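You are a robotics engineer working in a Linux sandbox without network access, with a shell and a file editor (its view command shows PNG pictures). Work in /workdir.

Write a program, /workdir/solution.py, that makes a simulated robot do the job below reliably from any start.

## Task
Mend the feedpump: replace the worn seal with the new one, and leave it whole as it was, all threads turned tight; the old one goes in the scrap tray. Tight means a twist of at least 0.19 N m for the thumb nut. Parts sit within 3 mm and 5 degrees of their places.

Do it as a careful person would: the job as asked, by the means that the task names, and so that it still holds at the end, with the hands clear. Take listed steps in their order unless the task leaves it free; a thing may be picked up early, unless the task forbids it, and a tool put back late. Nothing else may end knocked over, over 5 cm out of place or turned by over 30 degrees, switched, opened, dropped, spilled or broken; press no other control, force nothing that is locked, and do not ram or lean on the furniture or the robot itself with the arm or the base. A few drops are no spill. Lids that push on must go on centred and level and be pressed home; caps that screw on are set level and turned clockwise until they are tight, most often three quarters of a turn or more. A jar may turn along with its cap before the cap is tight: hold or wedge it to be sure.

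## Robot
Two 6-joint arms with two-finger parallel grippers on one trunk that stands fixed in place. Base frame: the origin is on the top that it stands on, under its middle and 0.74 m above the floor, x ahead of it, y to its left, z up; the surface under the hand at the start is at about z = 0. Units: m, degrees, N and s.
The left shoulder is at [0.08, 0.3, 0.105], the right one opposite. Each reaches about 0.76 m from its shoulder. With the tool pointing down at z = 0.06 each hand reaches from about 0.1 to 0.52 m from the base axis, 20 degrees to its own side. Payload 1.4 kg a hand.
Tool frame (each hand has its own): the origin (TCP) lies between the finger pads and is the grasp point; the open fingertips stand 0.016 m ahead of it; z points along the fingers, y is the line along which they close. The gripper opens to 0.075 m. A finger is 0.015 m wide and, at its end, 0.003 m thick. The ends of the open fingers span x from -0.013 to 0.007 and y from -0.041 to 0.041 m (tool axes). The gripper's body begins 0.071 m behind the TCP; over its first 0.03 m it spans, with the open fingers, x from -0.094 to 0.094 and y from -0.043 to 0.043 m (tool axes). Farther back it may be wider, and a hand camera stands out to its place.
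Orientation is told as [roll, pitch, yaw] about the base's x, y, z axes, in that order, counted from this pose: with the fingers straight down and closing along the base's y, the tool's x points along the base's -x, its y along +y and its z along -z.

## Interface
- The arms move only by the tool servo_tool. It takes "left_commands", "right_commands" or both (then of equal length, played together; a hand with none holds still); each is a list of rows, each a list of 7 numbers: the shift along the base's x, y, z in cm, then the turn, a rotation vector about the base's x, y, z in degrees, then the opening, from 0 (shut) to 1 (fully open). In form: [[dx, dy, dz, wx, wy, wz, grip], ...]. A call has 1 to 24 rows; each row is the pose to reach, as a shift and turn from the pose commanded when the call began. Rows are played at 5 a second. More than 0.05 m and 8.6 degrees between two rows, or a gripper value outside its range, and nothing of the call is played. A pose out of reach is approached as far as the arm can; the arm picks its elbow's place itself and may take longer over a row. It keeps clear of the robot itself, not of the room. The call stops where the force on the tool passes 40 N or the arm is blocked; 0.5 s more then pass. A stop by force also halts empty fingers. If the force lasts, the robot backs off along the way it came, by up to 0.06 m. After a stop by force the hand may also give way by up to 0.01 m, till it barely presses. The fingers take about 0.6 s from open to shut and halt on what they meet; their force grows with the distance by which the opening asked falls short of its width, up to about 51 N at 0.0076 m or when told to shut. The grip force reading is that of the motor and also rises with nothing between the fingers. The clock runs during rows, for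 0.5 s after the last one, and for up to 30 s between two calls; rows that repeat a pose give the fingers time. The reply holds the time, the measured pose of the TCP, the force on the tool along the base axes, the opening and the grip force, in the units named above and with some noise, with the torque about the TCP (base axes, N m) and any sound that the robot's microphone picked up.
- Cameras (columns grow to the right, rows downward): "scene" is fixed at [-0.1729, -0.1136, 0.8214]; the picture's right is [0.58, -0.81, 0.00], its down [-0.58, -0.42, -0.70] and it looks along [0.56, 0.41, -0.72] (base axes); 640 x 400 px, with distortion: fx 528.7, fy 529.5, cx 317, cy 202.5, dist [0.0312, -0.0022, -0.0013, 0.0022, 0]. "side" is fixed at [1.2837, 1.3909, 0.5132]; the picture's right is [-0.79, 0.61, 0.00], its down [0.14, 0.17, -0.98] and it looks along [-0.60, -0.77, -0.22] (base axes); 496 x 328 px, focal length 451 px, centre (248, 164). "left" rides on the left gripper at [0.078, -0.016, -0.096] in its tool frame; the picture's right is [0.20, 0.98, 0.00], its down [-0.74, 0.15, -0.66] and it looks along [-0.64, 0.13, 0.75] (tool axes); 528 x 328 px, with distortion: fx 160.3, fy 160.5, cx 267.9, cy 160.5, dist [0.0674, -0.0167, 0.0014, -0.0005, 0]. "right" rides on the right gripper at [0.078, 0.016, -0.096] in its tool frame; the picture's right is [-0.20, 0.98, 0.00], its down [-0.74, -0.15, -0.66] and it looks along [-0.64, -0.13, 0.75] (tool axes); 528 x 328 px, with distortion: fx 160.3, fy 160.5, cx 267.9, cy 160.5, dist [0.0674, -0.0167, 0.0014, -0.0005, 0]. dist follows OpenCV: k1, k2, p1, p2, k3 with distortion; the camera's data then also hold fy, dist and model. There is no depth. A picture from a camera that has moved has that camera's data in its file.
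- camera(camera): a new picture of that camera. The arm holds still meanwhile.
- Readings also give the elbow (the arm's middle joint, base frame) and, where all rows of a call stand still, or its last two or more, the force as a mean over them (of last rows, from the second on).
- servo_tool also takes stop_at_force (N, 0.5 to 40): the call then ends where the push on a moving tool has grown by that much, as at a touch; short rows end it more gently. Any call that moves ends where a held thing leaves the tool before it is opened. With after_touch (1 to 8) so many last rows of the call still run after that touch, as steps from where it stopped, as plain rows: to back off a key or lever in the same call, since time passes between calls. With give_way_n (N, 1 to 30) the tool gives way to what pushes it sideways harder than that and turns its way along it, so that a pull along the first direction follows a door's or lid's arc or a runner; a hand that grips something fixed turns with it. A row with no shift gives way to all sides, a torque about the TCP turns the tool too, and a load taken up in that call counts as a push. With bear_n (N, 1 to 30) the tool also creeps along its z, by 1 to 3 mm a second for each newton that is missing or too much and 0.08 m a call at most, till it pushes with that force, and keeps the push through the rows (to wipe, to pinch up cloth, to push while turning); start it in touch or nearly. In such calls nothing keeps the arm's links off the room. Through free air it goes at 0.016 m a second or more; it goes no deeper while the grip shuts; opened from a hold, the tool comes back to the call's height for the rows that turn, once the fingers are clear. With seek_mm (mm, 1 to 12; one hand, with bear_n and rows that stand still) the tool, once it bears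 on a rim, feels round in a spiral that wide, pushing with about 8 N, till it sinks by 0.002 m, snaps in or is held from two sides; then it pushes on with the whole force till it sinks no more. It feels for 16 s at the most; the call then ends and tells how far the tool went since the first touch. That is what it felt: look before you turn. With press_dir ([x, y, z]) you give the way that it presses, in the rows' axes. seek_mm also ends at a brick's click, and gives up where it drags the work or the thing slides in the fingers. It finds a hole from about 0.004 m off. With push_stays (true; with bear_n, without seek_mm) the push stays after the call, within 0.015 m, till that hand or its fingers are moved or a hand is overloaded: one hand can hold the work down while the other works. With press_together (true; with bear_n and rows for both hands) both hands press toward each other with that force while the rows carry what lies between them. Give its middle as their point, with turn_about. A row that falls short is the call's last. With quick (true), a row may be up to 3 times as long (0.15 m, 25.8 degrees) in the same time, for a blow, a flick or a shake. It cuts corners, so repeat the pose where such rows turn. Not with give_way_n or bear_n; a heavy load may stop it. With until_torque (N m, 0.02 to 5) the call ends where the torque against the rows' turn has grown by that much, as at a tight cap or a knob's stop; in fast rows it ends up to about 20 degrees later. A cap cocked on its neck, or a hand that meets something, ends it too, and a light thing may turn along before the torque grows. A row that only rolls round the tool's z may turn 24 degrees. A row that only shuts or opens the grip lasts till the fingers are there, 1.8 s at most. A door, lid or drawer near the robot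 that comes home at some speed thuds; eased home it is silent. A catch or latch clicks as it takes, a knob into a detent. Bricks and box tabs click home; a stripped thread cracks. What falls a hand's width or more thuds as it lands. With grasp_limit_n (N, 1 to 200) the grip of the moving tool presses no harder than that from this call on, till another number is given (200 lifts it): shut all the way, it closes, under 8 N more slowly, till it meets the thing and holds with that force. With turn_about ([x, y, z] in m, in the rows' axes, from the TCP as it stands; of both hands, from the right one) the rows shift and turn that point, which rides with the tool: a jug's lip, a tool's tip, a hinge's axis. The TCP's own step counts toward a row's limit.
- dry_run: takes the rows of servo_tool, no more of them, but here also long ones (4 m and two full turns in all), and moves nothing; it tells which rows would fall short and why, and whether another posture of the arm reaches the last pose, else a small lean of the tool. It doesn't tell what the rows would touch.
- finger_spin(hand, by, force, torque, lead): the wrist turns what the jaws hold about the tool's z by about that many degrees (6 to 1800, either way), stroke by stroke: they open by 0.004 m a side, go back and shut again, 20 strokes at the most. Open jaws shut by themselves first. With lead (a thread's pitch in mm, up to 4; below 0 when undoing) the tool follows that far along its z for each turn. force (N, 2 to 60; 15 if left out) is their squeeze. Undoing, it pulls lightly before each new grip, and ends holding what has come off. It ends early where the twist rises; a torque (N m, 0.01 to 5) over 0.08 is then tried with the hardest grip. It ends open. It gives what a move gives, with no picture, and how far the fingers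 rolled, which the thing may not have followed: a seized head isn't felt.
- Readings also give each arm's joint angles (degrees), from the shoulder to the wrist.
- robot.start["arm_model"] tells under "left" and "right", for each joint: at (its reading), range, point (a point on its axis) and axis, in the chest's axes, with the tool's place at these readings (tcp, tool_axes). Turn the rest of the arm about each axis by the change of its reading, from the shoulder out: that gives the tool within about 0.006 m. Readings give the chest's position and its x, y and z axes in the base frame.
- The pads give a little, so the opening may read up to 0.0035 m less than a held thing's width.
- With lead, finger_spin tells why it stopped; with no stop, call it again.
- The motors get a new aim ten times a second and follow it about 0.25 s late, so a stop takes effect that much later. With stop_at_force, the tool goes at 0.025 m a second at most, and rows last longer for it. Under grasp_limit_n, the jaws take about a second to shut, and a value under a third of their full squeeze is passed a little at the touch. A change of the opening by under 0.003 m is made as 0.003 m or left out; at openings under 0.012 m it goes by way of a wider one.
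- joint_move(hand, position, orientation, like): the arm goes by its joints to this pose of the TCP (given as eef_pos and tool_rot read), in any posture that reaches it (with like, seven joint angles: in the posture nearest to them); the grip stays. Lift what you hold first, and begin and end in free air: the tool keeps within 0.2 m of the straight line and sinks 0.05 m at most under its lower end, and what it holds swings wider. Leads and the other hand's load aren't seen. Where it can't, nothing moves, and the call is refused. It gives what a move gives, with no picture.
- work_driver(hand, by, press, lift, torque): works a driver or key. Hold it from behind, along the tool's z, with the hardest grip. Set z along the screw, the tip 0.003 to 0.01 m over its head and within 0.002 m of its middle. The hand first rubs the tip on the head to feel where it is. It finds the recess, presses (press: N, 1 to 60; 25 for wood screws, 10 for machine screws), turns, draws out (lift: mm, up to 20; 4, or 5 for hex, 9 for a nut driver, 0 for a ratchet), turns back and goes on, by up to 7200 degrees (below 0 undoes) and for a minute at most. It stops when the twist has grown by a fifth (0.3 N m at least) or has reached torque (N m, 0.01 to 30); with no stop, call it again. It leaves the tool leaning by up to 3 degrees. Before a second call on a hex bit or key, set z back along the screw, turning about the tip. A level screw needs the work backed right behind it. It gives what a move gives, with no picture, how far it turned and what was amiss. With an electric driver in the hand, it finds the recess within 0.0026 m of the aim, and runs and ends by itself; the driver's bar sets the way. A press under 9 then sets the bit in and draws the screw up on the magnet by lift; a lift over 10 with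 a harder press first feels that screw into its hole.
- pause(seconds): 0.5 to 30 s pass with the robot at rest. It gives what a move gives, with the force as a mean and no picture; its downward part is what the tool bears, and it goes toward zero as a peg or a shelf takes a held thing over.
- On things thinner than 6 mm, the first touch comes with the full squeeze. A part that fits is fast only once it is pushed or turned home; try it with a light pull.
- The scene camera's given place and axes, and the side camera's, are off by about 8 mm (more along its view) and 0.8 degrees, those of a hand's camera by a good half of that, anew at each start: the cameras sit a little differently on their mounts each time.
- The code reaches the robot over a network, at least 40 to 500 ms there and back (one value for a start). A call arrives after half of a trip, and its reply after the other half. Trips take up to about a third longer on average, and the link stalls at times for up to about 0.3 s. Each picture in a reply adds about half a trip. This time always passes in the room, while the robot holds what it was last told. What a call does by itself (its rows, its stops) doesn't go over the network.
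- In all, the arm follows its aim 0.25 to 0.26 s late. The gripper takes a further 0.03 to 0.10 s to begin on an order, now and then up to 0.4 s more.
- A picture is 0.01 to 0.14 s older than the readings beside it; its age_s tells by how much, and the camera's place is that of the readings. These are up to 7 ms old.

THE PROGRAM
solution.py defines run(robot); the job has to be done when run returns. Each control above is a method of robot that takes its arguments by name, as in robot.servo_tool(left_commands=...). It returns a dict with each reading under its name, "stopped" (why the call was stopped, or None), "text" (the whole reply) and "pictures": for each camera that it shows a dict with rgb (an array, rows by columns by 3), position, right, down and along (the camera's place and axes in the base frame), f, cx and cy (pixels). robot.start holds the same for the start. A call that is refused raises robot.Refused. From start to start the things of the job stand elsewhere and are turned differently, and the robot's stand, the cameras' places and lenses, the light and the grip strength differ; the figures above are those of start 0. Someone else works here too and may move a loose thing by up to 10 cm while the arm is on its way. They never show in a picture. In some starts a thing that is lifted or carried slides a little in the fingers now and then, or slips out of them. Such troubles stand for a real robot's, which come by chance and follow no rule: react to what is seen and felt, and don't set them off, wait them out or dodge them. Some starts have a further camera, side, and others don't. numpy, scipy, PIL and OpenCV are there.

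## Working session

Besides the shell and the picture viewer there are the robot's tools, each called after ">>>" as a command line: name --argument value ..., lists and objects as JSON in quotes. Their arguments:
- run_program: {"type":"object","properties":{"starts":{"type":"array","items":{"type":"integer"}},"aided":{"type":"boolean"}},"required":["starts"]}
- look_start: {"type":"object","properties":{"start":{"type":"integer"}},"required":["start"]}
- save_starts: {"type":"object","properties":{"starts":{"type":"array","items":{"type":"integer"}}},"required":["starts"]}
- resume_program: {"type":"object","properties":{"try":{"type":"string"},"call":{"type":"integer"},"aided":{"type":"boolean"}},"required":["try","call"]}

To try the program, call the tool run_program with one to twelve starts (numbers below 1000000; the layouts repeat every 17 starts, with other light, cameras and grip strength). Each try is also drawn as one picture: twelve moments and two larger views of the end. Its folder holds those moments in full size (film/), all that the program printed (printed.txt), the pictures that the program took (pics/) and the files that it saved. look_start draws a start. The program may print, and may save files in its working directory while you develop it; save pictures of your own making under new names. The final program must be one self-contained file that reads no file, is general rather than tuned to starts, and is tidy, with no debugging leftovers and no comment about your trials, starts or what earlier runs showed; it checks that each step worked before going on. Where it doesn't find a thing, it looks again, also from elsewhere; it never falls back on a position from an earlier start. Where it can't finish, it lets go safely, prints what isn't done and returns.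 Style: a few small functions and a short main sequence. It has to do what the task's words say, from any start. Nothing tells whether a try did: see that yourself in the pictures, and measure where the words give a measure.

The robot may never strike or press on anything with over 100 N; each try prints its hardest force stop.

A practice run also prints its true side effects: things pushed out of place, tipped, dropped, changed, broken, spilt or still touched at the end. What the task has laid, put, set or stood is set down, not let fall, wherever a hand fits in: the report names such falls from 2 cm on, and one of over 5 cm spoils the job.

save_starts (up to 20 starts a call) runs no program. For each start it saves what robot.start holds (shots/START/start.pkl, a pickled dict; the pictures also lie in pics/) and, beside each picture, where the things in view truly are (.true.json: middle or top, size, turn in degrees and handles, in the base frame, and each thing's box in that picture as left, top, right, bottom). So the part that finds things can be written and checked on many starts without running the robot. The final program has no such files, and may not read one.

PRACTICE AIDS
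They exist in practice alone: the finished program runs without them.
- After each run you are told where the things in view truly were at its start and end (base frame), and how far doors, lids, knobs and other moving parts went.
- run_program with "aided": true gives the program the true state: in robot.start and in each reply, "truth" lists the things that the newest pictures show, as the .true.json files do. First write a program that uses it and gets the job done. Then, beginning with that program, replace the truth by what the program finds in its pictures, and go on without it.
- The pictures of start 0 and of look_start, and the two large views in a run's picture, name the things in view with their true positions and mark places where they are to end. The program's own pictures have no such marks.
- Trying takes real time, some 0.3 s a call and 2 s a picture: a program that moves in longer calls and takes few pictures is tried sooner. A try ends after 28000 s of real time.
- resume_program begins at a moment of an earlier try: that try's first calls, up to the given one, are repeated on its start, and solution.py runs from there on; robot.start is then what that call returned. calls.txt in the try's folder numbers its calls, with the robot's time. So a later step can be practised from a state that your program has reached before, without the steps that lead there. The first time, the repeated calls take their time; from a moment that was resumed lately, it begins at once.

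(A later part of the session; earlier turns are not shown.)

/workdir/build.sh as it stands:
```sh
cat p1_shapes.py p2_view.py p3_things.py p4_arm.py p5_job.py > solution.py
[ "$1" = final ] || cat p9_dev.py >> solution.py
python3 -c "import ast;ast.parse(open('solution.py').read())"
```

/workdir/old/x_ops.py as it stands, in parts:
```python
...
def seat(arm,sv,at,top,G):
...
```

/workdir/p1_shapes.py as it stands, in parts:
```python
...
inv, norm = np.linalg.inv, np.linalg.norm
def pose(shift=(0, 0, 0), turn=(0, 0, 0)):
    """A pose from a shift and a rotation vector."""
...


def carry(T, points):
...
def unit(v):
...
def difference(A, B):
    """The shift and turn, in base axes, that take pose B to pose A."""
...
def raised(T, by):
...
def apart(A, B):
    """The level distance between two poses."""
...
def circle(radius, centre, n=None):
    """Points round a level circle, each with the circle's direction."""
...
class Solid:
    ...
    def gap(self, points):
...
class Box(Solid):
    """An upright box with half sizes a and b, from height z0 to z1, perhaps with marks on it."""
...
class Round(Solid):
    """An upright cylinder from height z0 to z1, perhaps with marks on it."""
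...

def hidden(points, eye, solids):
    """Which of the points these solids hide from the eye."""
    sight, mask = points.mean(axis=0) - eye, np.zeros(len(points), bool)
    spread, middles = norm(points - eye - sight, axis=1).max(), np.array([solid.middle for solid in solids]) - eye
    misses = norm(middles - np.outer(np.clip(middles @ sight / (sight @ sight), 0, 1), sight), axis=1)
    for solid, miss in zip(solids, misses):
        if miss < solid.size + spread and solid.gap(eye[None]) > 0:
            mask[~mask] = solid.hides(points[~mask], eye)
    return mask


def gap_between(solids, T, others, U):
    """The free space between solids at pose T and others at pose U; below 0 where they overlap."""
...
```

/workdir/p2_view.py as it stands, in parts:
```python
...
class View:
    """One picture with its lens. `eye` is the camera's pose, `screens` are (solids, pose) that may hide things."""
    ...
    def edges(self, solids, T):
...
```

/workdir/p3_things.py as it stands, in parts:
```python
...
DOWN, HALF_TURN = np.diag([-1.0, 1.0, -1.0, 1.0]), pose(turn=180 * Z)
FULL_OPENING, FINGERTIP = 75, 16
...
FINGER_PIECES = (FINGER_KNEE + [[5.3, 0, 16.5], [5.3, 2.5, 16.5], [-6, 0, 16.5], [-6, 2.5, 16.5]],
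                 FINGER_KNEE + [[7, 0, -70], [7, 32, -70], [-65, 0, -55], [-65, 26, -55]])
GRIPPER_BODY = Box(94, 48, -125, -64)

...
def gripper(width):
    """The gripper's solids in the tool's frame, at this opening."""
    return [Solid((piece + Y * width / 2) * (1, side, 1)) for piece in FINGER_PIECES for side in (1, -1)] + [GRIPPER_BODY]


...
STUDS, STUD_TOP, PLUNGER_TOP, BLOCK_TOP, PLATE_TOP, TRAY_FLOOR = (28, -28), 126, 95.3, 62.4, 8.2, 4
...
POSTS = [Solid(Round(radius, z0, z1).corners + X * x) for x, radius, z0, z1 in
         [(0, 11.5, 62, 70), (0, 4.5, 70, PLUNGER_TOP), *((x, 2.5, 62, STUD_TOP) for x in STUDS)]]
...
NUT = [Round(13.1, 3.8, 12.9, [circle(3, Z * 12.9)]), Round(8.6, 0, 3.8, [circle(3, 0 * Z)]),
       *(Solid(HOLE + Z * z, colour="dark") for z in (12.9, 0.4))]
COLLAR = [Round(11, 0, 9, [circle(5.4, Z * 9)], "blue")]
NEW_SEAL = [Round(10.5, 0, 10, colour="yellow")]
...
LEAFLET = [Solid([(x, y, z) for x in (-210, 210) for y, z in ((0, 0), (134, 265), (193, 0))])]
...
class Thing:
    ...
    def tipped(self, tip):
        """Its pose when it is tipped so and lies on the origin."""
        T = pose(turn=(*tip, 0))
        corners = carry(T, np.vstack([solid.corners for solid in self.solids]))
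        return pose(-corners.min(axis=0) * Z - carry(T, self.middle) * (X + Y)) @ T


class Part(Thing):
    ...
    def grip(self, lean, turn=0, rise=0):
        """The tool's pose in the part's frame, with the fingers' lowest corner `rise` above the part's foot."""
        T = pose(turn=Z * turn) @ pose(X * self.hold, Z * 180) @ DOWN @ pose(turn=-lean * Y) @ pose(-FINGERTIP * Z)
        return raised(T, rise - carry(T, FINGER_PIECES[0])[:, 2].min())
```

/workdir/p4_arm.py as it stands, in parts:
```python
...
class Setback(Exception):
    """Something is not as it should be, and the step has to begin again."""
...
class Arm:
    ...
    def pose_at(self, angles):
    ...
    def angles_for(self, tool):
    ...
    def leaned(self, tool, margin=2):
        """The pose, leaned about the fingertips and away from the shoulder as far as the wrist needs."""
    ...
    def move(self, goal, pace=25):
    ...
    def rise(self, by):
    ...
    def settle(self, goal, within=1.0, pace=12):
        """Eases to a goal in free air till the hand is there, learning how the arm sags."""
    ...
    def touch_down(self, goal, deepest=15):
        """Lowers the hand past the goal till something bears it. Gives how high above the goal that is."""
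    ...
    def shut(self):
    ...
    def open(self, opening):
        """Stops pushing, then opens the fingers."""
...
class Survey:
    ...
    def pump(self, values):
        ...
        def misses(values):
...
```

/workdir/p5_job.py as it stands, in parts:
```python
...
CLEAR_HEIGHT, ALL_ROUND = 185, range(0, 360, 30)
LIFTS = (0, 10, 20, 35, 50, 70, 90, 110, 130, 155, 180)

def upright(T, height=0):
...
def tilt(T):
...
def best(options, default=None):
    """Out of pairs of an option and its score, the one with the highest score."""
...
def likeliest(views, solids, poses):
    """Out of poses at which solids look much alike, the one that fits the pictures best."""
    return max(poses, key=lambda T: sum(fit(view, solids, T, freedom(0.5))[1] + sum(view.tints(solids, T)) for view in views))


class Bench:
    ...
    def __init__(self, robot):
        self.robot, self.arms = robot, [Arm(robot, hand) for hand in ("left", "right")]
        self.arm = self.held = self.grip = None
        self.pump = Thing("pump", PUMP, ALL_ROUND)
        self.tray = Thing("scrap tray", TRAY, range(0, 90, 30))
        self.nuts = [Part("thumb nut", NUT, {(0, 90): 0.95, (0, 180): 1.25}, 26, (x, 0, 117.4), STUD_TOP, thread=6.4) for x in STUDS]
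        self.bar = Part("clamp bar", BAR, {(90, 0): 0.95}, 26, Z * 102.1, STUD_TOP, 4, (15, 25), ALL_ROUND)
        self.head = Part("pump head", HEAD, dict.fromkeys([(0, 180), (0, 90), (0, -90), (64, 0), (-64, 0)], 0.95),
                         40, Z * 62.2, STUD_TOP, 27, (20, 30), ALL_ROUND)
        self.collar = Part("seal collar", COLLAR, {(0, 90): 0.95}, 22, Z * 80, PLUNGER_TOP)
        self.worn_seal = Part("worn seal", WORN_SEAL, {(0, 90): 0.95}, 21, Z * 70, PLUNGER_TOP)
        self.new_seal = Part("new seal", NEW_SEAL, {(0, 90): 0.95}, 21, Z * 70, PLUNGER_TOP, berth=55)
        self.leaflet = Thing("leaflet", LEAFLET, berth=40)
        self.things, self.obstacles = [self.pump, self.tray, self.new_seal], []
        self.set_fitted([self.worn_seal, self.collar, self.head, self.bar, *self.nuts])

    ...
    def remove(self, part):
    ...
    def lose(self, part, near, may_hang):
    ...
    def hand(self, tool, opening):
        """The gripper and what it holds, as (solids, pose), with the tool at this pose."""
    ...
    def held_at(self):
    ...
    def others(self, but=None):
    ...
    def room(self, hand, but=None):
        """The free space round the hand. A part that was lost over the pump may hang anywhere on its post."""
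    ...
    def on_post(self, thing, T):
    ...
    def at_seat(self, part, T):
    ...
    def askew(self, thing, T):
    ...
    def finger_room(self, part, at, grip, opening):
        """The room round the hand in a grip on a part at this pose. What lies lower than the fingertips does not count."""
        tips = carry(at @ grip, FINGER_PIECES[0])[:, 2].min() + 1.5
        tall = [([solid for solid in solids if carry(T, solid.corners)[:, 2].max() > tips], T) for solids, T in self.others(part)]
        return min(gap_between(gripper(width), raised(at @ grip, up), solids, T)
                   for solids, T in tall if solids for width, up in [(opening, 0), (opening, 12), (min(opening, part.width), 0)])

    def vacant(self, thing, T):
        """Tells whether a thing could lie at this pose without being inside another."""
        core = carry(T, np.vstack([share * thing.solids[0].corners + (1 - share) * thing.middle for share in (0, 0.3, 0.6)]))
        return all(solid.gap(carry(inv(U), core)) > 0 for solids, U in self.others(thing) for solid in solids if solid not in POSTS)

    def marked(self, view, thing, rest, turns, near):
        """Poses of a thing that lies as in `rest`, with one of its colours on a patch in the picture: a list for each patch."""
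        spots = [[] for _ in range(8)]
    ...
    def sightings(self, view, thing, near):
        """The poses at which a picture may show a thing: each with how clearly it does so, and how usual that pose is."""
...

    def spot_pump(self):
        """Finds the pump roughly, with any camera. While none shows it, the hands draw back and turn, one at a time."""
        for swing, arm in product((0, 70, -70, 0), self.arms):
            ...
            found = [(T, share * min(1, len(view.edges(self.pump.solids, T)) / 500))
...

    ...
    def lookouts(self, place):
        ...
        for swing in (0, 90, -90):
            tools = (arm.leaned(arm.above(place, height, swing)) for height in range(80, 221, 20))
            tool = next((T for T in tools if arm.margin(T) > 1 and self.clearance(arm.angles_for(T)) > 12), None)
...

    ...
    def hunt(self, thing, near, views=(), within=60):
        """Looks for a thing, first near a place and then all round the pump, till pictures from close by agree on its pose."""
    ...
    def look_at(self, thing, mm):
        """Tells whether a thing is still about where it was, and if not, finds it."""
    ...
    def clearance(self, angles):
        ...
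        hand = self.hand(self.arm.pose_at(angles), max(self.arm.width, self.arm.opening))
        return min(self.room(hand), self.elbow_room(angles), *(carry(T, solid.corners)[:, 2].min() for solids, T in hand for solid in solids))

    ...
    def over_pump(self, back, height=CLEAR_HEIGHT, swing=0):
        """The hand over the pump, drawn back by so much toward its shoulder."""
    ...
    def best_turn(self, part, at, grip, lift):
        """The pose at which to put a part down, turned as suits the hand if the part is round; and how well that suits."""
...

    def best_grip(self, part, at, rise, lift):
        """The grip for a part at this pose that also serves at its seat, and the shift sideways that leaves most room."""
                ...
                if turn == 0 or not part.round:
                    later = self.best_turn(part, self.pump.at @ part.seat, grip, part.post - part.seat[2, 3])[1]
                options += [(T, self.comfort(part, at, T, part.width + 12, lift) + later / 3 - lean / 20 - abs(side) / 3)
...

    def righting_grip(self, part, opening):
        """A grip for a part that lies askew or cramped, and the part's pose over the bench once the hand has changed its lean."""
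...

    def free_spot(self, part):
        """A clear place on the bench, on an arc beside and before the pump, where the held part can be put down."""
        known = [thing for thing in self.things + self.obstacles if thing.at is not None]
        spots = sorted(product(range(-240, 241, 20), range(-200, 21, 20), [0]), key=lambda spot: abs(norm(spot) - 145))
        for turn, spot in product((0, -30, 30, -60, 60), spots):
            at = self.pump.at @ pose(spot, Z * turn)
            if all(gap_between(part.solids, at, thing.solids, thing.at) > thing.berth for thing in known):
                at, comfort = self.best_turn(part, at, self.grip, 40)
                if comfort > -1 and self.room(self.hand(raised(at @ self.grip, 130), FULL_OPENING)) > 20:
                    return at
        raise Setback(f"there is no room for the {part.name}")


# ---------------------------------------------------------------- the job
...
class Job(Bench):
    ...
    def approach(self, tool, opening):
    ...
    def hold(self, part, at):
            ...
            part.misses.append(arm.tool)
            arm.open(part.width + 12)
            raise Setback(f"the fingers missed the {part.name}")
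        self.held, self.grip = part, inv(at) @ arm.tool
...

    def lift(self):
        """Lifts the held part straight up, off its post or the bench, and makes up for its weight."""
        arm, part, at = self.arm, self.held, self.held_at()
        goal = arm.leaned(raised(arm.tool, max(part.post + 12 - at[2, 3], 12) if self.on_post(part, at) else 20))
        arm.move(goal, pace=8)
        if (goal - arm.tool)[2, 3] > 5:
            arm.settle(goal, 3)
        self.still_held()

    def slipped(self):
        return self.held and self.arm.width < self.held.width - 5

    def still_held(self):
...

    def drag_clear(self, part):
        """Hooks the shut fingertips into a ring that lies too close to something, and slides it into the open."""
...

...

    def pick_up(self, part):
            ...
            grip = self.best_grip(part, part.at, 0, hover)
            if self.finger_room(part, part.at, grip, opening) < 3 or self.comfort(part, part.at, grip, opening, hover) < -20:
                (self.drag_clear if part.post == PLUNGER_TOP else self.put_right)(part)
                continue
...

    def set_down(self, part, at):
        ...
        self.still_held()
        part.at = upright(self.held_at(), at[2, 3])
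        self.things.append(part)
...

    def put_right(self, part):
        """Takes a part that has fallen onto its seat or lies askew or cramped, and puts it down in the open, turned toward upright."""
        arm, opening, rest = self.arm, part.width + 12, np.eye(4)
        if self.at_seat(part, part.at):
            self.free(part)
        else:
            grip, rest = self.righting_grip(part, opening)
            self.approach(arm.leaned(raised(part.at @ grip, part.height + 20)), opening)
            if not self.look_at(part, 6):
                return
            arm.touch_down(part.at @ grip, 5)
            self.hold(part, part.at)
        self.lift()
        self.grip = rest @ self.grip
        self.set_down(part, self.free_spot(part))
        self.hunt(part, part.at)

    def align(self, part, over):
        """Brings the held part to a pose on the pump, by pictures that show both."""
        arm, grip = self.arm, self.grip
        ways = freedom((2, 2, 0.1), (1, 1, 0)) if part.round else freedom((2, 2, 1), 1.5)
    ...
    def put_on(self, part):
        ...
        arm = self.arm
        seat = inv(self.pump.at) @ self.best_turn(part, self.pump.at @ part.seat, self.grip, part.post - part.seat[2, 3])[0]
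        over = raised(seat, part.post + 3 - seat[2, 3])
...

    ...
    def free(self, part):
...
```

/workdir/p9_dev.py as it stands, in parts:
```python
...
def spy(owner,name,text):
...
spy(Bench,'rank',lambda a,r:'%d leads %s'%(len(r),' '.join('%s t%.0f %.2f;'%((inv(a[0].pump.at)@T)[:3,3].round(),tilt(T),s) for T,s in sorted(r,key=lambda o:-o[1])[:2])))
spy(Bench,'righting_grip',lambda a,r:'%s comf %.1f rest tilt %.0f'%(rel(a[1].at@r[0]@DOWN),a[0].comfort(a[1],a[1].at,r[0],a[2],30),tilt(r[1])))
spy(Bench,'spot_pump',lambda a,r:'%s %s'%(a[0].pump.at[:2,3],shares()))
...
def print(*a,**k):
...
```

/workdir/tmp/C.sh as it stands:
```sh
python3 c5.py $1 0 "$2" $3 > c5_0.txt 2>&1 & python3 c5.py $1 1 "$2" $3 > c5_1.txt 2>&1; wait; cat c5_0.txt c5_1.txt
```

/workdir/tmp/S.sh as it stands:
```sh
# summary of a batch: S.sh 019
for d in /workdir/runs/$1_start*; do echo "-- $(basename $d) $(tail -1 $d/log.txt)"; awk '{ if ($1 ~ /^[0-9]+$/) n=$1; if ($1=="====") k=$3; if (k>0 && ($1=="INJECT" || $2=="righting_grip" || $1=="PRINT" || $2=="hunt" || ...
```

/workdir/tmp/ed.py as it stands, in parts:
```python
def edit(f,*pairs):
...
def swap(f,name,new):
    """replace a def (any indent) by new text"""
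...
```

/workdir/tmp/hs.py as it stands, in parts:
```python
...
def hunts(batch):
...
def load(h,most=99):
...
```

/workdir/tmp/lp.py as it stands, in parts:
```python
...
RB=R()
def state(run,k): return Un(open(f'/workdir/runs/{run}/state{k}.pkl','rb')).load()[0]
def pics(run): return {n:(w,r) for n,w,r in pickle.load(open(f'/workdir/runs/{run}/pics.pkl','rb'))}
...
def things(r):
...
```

View /workdir/tmp/o.png

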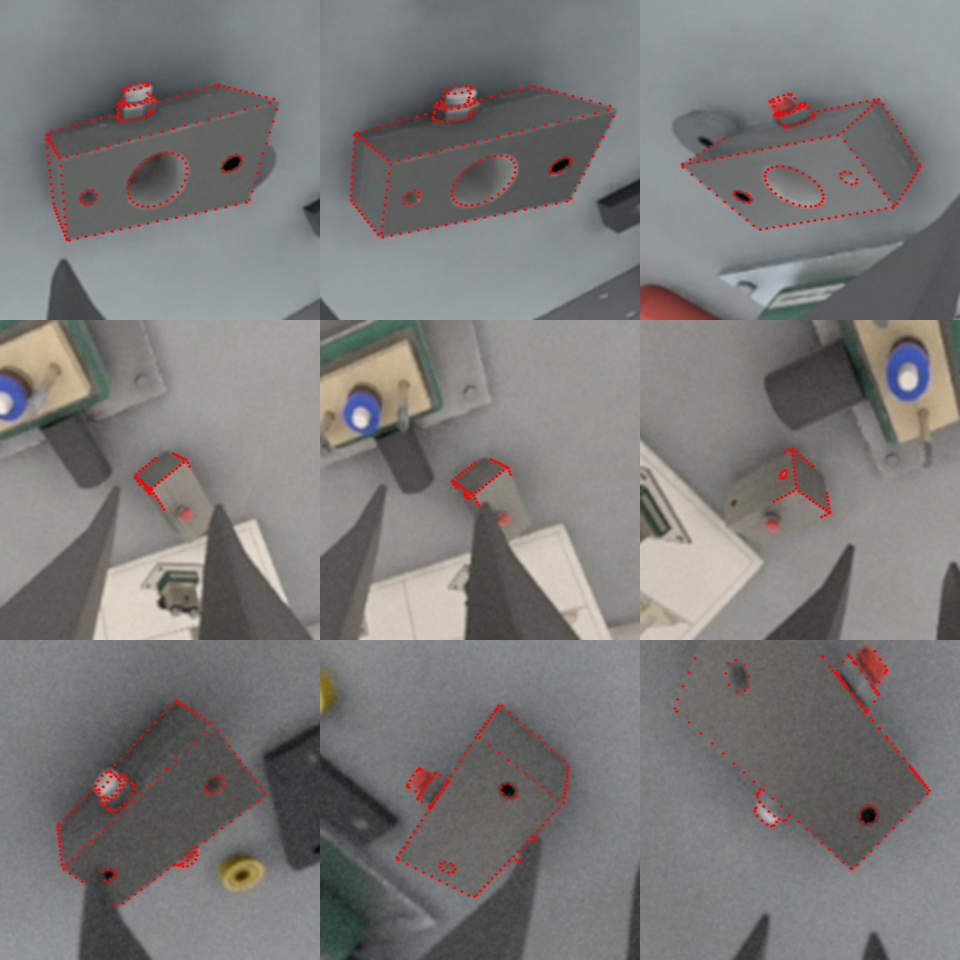

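```bash
cd /workdir/tmp; cat > e57.py <<'E'
from ed import *
edit('p3_things.py',('''        return raised(T, rise - carry(T, FINGER_PIECES[0])[:, 2].min())
''','''        return raised(T, rise - lowest(gripper(0), T))

    def squared(self, grip):
        """A grip as it is once the fingers have shut: they turn the part till it lies against them, and centre it."""
        across = grip[:3, 1]
        face = unit(across * (X + Y if self.round else Y))
        grip = pose(self.middle, np.degrees(np.cross(across, face))) @ pose(-self.middle) @ grip
        return grip @ pose(Y * carry(inv(grip), self.middle)[1])
'''),('''        corners = carry(T, np.vstack([solid.corners for solid in self.solids]))
        return pose(-corners.min(axis=0) * Z - carry(T, self.middle) * (X + Y)) @ T
''','''        return pose(-lowest(self.solids, T) * Z - carry(T, self.middle) * (X + Y)) @ T
'''))
edit('p1_shapes.py',('''def hidden(''','''def lowest(solids, T):
    return min(carry(T, solid.corners)[:, 2].min() for solid in solids)


def hidden('''))
edit('p5_job.py',
("dict.fromkeys([(0, 180), (0, 90), (0, -90), (64, 0), (-64, 0)], 0.95)","dict.fromkeys([(0, 0), (0, 180), (0, 90), (0, -90), (64, 0), (-64, 0)], 1.15)"),
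("self.arm = self.held = self.grip = None","self.arm = self.held = self.grip = self.rest = None"),
("tips = carry(at @ grip, FINGER_PIECES[0])[:, 2].min() + 1.5","tips = lowest(gripper(0), at @ grip) + 1.5"),
("*(carry(T, solid.corners)[:, 2].min() for solids, T in hand for solid in solids))","*(lowest(*piece) for piece in hand))"),
("range(80, 221, 20)","range(80, 241, 20)"),
('''            if self.finger_room(part, part.at, grip, opening) < 3 or self.comfort(part, part.at, grip, opening, hover) < -20:
''','''            suits = min(self.comfort(part, part.at, grip, opening, hover), self.at_its_seat(part, grip)[1])
            if self.finger_room(part, part.at, grip, opening) < 3 or suits < -20:
'''),
("later = self.best_turn(part, self.pump.at @ part.seat, grip, part.post - part.seat[2, 3])[1]","later = self.at_its_seat(part, grip)[1]"),
("self.best_turn(part, self.pump.at @ part.seat, self.grip, part.post - part.seat[2, 3])[0]","self.at_its_seat(part, self.grip)[0]"),
('''    def best_grip(''','''    def at_its_seat(self, part, grip):
        return self.best_turn(part, self.pump.at @ part.seat, grip, part.post - part.seat[2, 3])

    def best_grip('''),
("        arm.open(part.width + 12)\n        self.held = None","        arm.open(arm.width + 13)\n        self.held = None"),
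)
s=open('/workdir/p5_job.py').read().replace('at_its_seat','best_seating'); open('/workdir/p5_job.py','w').write(s)
swap('p5_job.py','vacant','''
    def vacant(self, thing, T):
        """Tells whether a thing could lie at this pose without being inside one that it cannot have pushed away."""
        core = carry(T, np.vstack([share * thing.solids[0].corners + (1 - share) * thing.middle for share in (0, 0.3, 0.6)]))
        light = POSTS if thing.round else POSTS + LEAFLET + NUT + COLLAR + NEW_SEAL
        return all(solid.gap(carry(inv(U), core)) > 0 for solids, U in self.others(thing) for solid in solids if solid not in light)
''')
swap('p5_job.py','righting_grip','''
    def righting_grips(self, part):
        """Grips for a part that lies askew or cramped: each with its lean, the opening that it needs, and how well it suits."""
        alongs, depths = ([0], [3]) if part.round else ([-27, 0, 27], [3, 12] if part is self.head else [3])
        for along, depth, turn, side, lean in product(alongs, depths, range(0, 360, 15), (0, -3, 3), (-20, 0, 20, 38)):
            spot = part.at @ pose(part.middle + X * along)
            grip = inv(part.at) @ upright(spot, spot[2, 3] - depth) @ pose(turn=Z * turn) @ pose((-part.hold, side, 0)) @ part.grip(lean)
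            skew = abs(grip[2, 1]) if part.round else norm(grip[[0, 2], 1])
            opening, squared = part.width + 12 + part.height * skew, part.squared(grip)
            if skew < 0.6 and abs(grip[0, 1]) < 0.2 + part.round and lowest(gripper(0), part.at @ grip) > 0:
                if all(gap_between(gripper(part.width + 6), squared, [solid], np.eye(4)) > 1 for solid in part.solids[1:]):
                    score = 3 * self.comfort(part, part.at, grip, opening, 30) - 20 * skew - abs(side) - (abs(along) + abs(lean)) / 20
                    yield grip, lean, opening, score + depth / 4

    def righting(self, part):
        """The best of those grips, its opening, and the part's pose on the bench once the hand has changed its lean."""
        options = []
        for (grip, lean, opening, score), other in product(self.righting_grips(part), (-42, -20, 0, 20)):
            squared = part.squared(grip)
            rest = part.grip(other) @ inv(squared)
            rest = inv(upright(rest, min(lowest(part.solids, rest), lowest(gripper(0), rest @ squared)))) @ rest
            if score > -200 and lowest(part.solids, rest) < 10:
                options.append(((grip, opening, rest), score - tilt(rest) / 4 - abs(other) / 20))
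        choice = best(options, (None, 0))[0]
        return choice if choice and self.finger_room(part, part.at, *choice[:2]) > -1 else None
''')
swap('p5_job.py','free_spot','''
    def free_spot(self, part):
        """A clear place on the bench, on an arc beside and before the pump, where the held part can be put down."""
        known = [thing for thing in self.things + self.obstacles if thing.at is not None]
        spots = sorted(product(range(-240, 241, 20), range(-200, 21, 20), [0]), key=lambda spot: abs(norm(spot) - 145))
        for turn, spot in product(sorted(range(-150, 181, 30), key=abs), spots):
            at = self.pump.at @ pose(spot, Z * turn)
            if all(gap_between(part.solids, at @ self.rest, thing.solids, thing.at) > thing.berth for thing in known):
                at, comfort = self.best_turn(part, at, self.rest @ self.grip, 40)
                if comfort > -1 and self.room(self.hand(raised(at @ self.rest @ self.grip, 130), FULL_OPENING)) > 20:
                    return at @ self.rest
        raise Setback(f"there is no room for the {part.name}")
''')
swap('p5_job.py','hold','''
    def hold(self, part, at, slack=3):
        """Shuts the fingers on a part at this pose."""
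        arm = self.arm
        arm.shut()
        if not -3 < arm.width + 1 - part.width < slack:
            if arm.width < part.width or not self.on_post(part, at):
                self.lose(part, at, may_hang=at[2, 3] > BLOCK_TOP - 5)
            part.misses.append(arm.tool)
            arm.open(max(arm.width, part.width) + 12)
            raise Setback(f"the fingers missed the {part.name}")
        self.held, self.grip, self.rest = part, part.squared(inv(at) @ arm.tool), np.eye(4)
        self.remove(part)
''')
swap('p5_job.py','lift','''
    def lift(self):
        """Lifts the held part straight up, off the posts or the bench, and makes up for its weight."""
        arm, part = self.arm, self.held
        foot = lowest(part.solids, self.held_at())
        goal = arm.leaned(raised(arm.tool, max(part.post + 12 - foot, 12) if foot > BLOCK_TOP - 5 else 20))
        arm.move(goal, pace=8)
        if (goal - arm.tool)[2, 3] > 5:
            arm.settle(goal, 3)
        self.still_held()
''')
swap('p5_job.py','drag_clear','''
    def shove(self, part, grips, shift):
        """Lowers the shut fingers to the best of these poses on a part, moves them by shift, and looks where the part went."""
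        arm = self.arm
        grip = max(grips, key=lambda grip: sum(self.comfort(part, pose(k * shift) @ part.at, grip, 0, 20) for k in (0, 1)))
        self.approach(arm.leaned(raised(part.at @ grip, 25)), 0)
        if self.look_at(part, 4):
            arm.touch_down(part.at @ grip, 5)
            arm.move(pose(shift) @ arm.pose_at(arm.aim), pace=4)
            arm.rise(25)
            self.hunt(part, pose(shift) @ part.at)

    def drag_clear(self, part):
        """Presses on a part that lies too close to something, and slides it into the open."""
        def gain(shift):
            gaps = np.array([self.room([(part.solids, pose(k * shift) @ part.at)], part) for k in (0, 0.1, 0.25, 0.5, 0.75, 1)])
            return min(gaps[-1], 30) + 10 * (gaps.min() - gaps[0]) + gaps[1] - norm(shift) / 30

        shift = max((spot[:3] for length in (30, 60) for spot in circle(length, 0 * Z, 24)), key=gain)
        self.shove(part, [part.grip(20, turn, part.height - 3) @ pose(-2.5 * X) for turn in range(0, 360, 15)], shift)

    def topple(self, part):
        """Pushes over a part that lies on its side."""
        corners, facing = carry(part.at, part.solids[0].corners), unit(part.at[:3, 2] * (X + Y))
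        middle = corners.mean(axis=0) * (X + Y)
        spot = middle + facing * (((corners - middle) @ facing).max() + 9) + Z * (corners[:, 2].max() - 6)
        heading = np.degrees(np.arctan2(facing[1], facing[0]))
        tools = [pose(spot, Z * (heading + turn)) @ DOWN @ pose(-FINGERTIP * Z) for turn in (90, -90, 60, -60, 120, -120, 0)]
        self.shove(part, [inv(part.at) @ self.arm.leaned(tool) for tool in tools], 8 * Z - 44 * facing)
''')
swap('p5_job.py','put_right','''
    def put_right(self, part):
        """Takes a part that has fallen onto its seat or lies askew or cramped, and puts it down in the open, turned toward upright."""
        arm = self.arm
        if self.at_seat(part, part.at):
            self.free(part)
        elif choice := self.righting(part):
            grip, opening, rest = choice
            self.approach(arm.leaned(raised(part.at @ grip, part.height + 20)), opening)
            if not self.look_at(part, 6):
                return
            arm.touch_down(part.at @ grip, 5)
            self.hold(part, part.at, slack=10)
            self.rest = rest
        else:
            return (self.topple if self.askew(part, part.at) else self.drag_clear)(part)
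        self.lift()
        self.set_down(part, self.free_spot(part))
        self.hunt(part, part.at)
''')
edit('p5_job.py',("part.at = upright(self.held_at(), at[2, 3])","part.at = upright(self.held_at(), at[2, 3]) if tilt(at) < 6 else self.held_at()"))
edit('p9_dev.py',("spy(Bench,'righting_grip',lambda a,r:'%s comf %.1f rest tilt %.0f'%(rel(a[1].at@r[0]@DOWN),a[0].comfort(a[1],a[1].at,r[0],a[2],30),tilt(r[1])))",
"spy(Bench,'righting',lambda a,r:r and '%s comf %.1f rest tilt %.0f'%(rel(a[1].at@r[0]@DOWN),a[0].comfort(a[1],a[1].at,r[0],r[1],30),tilt(r[2])))"))
E
python3 e57.py; sed -i 's/righting_grip/righting/' S.sh; cd ..; sh build.sh; cd tmp; cat > t6.py <<'E'
exec(open('/workdir/tmp/hs.py').read())
H={h['key']:h for h in hunts('030')}
h=H['47.3.1']; j,part,near,vs=load(h,0); j.arm.aim=j.arm.angles_for(j.over_pump(50)); part.may_hang=False
def rel(T): T=inv(j.pump.at)@T; return '%s%s'%(T[:3,3].round(),Rotation.from_matrix(T[:3,:3]).as_euler('xyz',degrees=True).round())
def test(part,name,T):
    part.at=j.pump.at@T; t0=time.time(); r=j.righting(part); t1=time.time()
    if not r: print(part.name,name,'none %.0fs'%(t1-t0)); return
    g,o,rest=r; j.held,j.grip,j.rest=part,part.squared(g),rest; at=part.at; j.remove(part)
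    try: s=j.free_spot(part); s=rel(s@j.grip@DOWN)+' t%.0f low %.0f'%(tilt(s),lowest(part.solids,s))
    except Setback as e: s=e
    j.held=None; j.things.append(part); print(part.name[-4:],name,rel(at@g@DOWN),'o%.0f'%o,'->',s,'%.0f+%.0fs'%(t1-t0,time.time()-t1))
for tip in ((0,180),(0,90),(0,-90),(64,0),(0,0)):
    for yaw in (0,100): test(part,(tip,yaw),pose((0,-170,0),Z*yaw)@part.tipped(tip))
for turn in ((37,0,0),(0,-37,0),(10,-12,20)): test(part,turn,pose((-30,-3,113),turn)@pose(-part.middle))
part.at=None; j.remove(part)
for p in (j.nuts[0],j.bar):
  for tip in p.tips: test(p,tip,pose((0,-170,0),Z*30)@p.tipped(tip))
  p.at=None
E
python3 t6.py
```

```text
head ((0, 180), 0) [ -32. -170.   35.][  0.  20. 180.] o52 -> [  65. -126.   72.][  0. -20.  30.] t140 low 0 1+2s
head ((0, 180), 100) [  -6. -138.   35.][  0.  20. 100.] o52 -> [  52. -120.   72.][  0. -20. 180.] t140 low 0 1+0s
head ((0, 90), 0) [  -5. -170.   80.][  0.  20. 180.] o52 -> [ 198. -120.   80.][  0.  42. 180.] t68 low -0 3+1s
head ((0, 90), 100) [  -1. -165.   80.][  0.  20. 100.] o52 -> [ 193. -120.   78.][  0. -20.   0.] t50 low 0 3+1s
head ((0, -90), 0) [  -5. -170.   80.][  0.  20. 180.] o52 -> [ -93. -100.   78.][  0. -20. 180.] t50 low 0 2+0s
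head ((0, -90), 100) [   0. -170.   70.][ 0.  0. 85.] o62 -> [  86. -120.   66.][ 0. 42.  0.] t48 low 0 3+0s
pump head ((64, 0), 0) none 0s
pump head ((64, 0), 100) none 0s
head ((0, 0), 0) [ -32. -170.   35.][  0.  20. 180.] o52 -> [  28. -120.   35.][  0.  20. 180.] t0 low -0 1+0s
head ((0, 0), 100) [  -6. -138.   35.][ -0.  20. 100.] o52 -> [ 108. -104.   35.][ 0. 20. 30.] t0 low -0 1+2s
pump head (37, 0, 0) none 0s
head (0, -37, 0) [ -8.  -3. 134.][ 0.  0. -0.] o52 -> [-213.   16.   24.][ 0. 42. 30.] t5 low 0 1+2s
head (10, -12, 20) [-55. -12. 111.][   0.    0. -161.] o57 -> [  37. -120.   32.][  0. -20. 180.] t7 low -0 1+0s
 nut (0, 0) [   0. -170.   22.][   0.    0. -135.] o38 -> [-140.  -40.   22.][  0.   0. 135.] t0 low 0 3+0s
 nut (0, 90) [   9. -165.   26.][   0.  -38. -150.] o38 -> [-147.  -47.   22.][  -0.   42. -135.] t10 low -0 1+0s
 nut (0, 180) [   9. -165.   18.][   0.  -38. -150.] o38 -> [-142.  -42.   26.][  -0.   42. -135.] t100 low 0 3+0s
 bar (0, 0) [   0. -170.   18.][   0.    0. -150.] o38 -> [ 100. -100.   18.][  0.   0. 180.] t0 low 0 1+0s
clamp bar (90, 0) none 0s
```

```bash
cd /workdir/tmp; cat > e58.py <<'E'
from ed import *
edit('p3_things.py',("GRIPPER_BODY = Box(94, 48, -125, -64)","GRIPPER_BODY = [Box(94, 48, -125, -64), Round(45, -230, -125)]"),("for side in (1, -1)] + [GRIPPER_BODY]","for side in (1, -1)] + GRIPPER_BODY"))
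edit('p5_job.py',("if skew < 0.6 and","if skew < 0.65 and"),("(-42, -20, 0, 20)):","(-60, -42, -20, 0, 20, 40, 60)):"),
("if score > -200 and lowest(part.solids, rest) < 10:","if score > -200 and lowest(part.solids, rest) < 10 and lowest(GRIPPER_BODY, rest @ squared) > 15:"),
("                options.append(((grip, opening, rest), score - tilt(rest) / 4 - abs(other) / 20))",
"""                rolls_left = sum(tilt(rest) > balance for balance in BALANCE_TILTS)
                options.append(((grip, opening, rest), score - 25 * rolls_left - tilt(rest) / 4 - abs(other) / 20))"""),
("LIFTS = (","BALANCE_TILTS = (52, 108)\nLIFTS = ("))
E
python3 e58.py; python3 t6.py | cut -c1-140; cd ..; sh build.sh
```

```text
head ((0, 180), 0) [ -32. -170.   35.][  0.  20. 180.] o52 -> [-175.   30.   76.][  0. -60.  60.] t100 low 0 2+5s
head ((0, 180), 100) [  -6. -138.   35.][  0.  20. 100.] o52 -> [-111. -120.   76.][  0. -60. 180.] t100 low 0 2+0s
head ((0, 90), 0) [  -5. -170.   80.][  0.  20. 180.] o52 -> [-188.    7.   71.][   0.   60. -120.] t50 low 0 4+5s
head ((0, 90), 100) [  -1. -165.   80.][  0.  20. 100.] o52 -> [ 197. -120.   62.][ -0. -40.   0.] t30 low -0 4+1s
head ((0, -90), 0) [  -5. -170.   80.][  0.  20. 180.] o52 -> [ -97. -120.   62.][  0. -40. 180.] t30 low 0 4+0s
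head ((0, -90), 100) [  -1. -165.   80.][  0.  20. 100.] o52 -> [ -84. -100.   71.][ 0. 60.  0.] t50 low 0 4+0s
pump head ((64, 0), 0) none 0s
pump head ((64, 0), 100) none 0s
head ((0, 0), 0) [ -32. -170.   35.][  0.  20. 180.] o52 -> [  28. -120.   35.][  0.  20. 180.] t0 low -0 1+0s
head ((0, 0), 100) [  -6. -138.   35.][ -0.  20. 100.] o52 -> [ 108. -104.   35.][ 0. 20. 30.] t0 low -0 1+2s
head (37, 0, 0) [-57.  -3. 117.][  0.   0. 180.] o76 -> [  33. -121.   25.][  0.   0. 180.] t3 low -0 1+0s
head (0, -37, 0) [-52.  -3. 101.][  0.   0. 180.] o52 -> [-183. -120.   27.][  0. -40. 180.] t3 low -0 1+0s
head (10, -12, 20) [-55. -12. 111.][   0.    0. -161.] o57 -> [  37. -120.   32.][  0. -20. 180.] t7 low -0 1+0s
 nut (0, 0) [   0. -170.   22.][   0.    0. -135.] o38 -> [-140.  -40.   22.][  0.   0. 135.] t0 low 0 4+0s
 nut (0, 90) [   9. -165.   26.][   0.  -38. -150.] o38 -> [-140.  -38.   27.][-0. 20. 90.] t32 low -0 2+0s
 nut (0, 180) [   9. -165.   18.][   0.  -38. -150.] o38 -> [-140.  -41.   29.][-0. 20. 90.] t122 low 0 4+0s
 bar (0, 0) [   0. -170.   18.][   0.    0. -150.] o38 -> [ 100. -100.   18.][  0.   0. 180.] t0 low 0 1+0s
clamp bar (90, 0) none 0s
```

```bash
cd /workdir/tmp; python3 - <<'E'
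from ed import *
edit('p5_job.py',(" and lowest(GRIPPER_BODY, rest @ squared) > 15:",":"),("opening, squared = part.width + 12 + part.height * skew,","opening, squared = min(part.width + 12 + part.height * skew, FULL_OPENING),"))
E
cat > t7.py <<'E'
exec(open('/workdir/tmp/hs.py').read())
RB.start=None; A0=Arm; Arm=lambda *a:None; j=Job(RB); Arm=A0
for f in sorted(glob.glob('/workdir/runs/03[23]_start*'))[int(sys.argv[1])::2]:
    run=f.split('/')[-1]; P=pics(run); t0=time.time(); true=state(run,1).pump.at
    views=[View(next(iter(P[n][1]['pictures'].values()))) for n in P if 'spot_pump' in P[n][0]][-4:]
    found=[(T, share * min(1, len(v.edges(j.pump.solids, T)) / 500)) for v in views for T, share, _ in j.sightings(v, j.pump, np.eye(4))]
    T,s=best(found,(np.eye(4),0)); print(run[9:],'%.0f %.0f s%.2f %.0fs'%(apart(T,true),difference(T,true)[5],s,time.time()-t0),end='; ',flush=True)
E
(python3 t7.py 0 > a0.txt 2>&1 &  python3 t7.py 1 > a1.txt 2>&1; wait; cat a0.txt a1.txt); echo; timeout 420 sh C.sh 029 "h['name'] not in ('pump head','clamp bar') and h['k']==1" >/dev/null; cat c5_0.txt c5_1.txt | grep -v " OK " | cut -c1-110; cat c5_0.txt c5_1.txt | grep -c " OK "
```

```text
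108 12 0 s0.81 23s; 202 33 1 s0.59 22s; 213 30 2 s0.65 18s; 215 14 1 s0.59 22s; 217 23 -0 s0.70 23s; 219 12 -1 s0.60 25s; 202 33 1 s0.59 23s; 221 32 -179 s0.74 19s; 223 14 -1 s0.73 21s; 225 17 0 s0.75 22s; 227 16 -0 s0.63 23s; 229 12 0 s0.65 22s; 201 23 3 s0.74 24s; 212 9 -0 s0.71 22s; 214 4 -0 s0.65 20s; 216 14 3 s0.63 23s; 218 29 0 s0.71 21s; 220 7 0 s0.65 19s; 219 12 -1 s0.60 24s; 222 14 0 s0.64 19s; 224 14 1 s0.66 20s; 226 11 2 s0.67 23s; 228 32 1 s0.69 21s; 236 16 -178 s0.65 22s; 
Still running in the background as job /tmp/bash_jobs.1000/b7bc54513f17 (pid 13763).
```

```bash
tail -n +2 /tmp/bash_jobs.1000/b7bc54513f17/stdout
```

```text
20.4.1  nut [  36 -233    7  180] none 0.97 other 0.97 [ 14. 417.  -1.] t180 v6/6 35s
24
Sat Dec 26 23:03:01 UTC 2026
```

```bash
cd /workdir; sh build.sh; echo '{}' > dev.json; cp p*.py old/v034/
```

```text
(no output)
```

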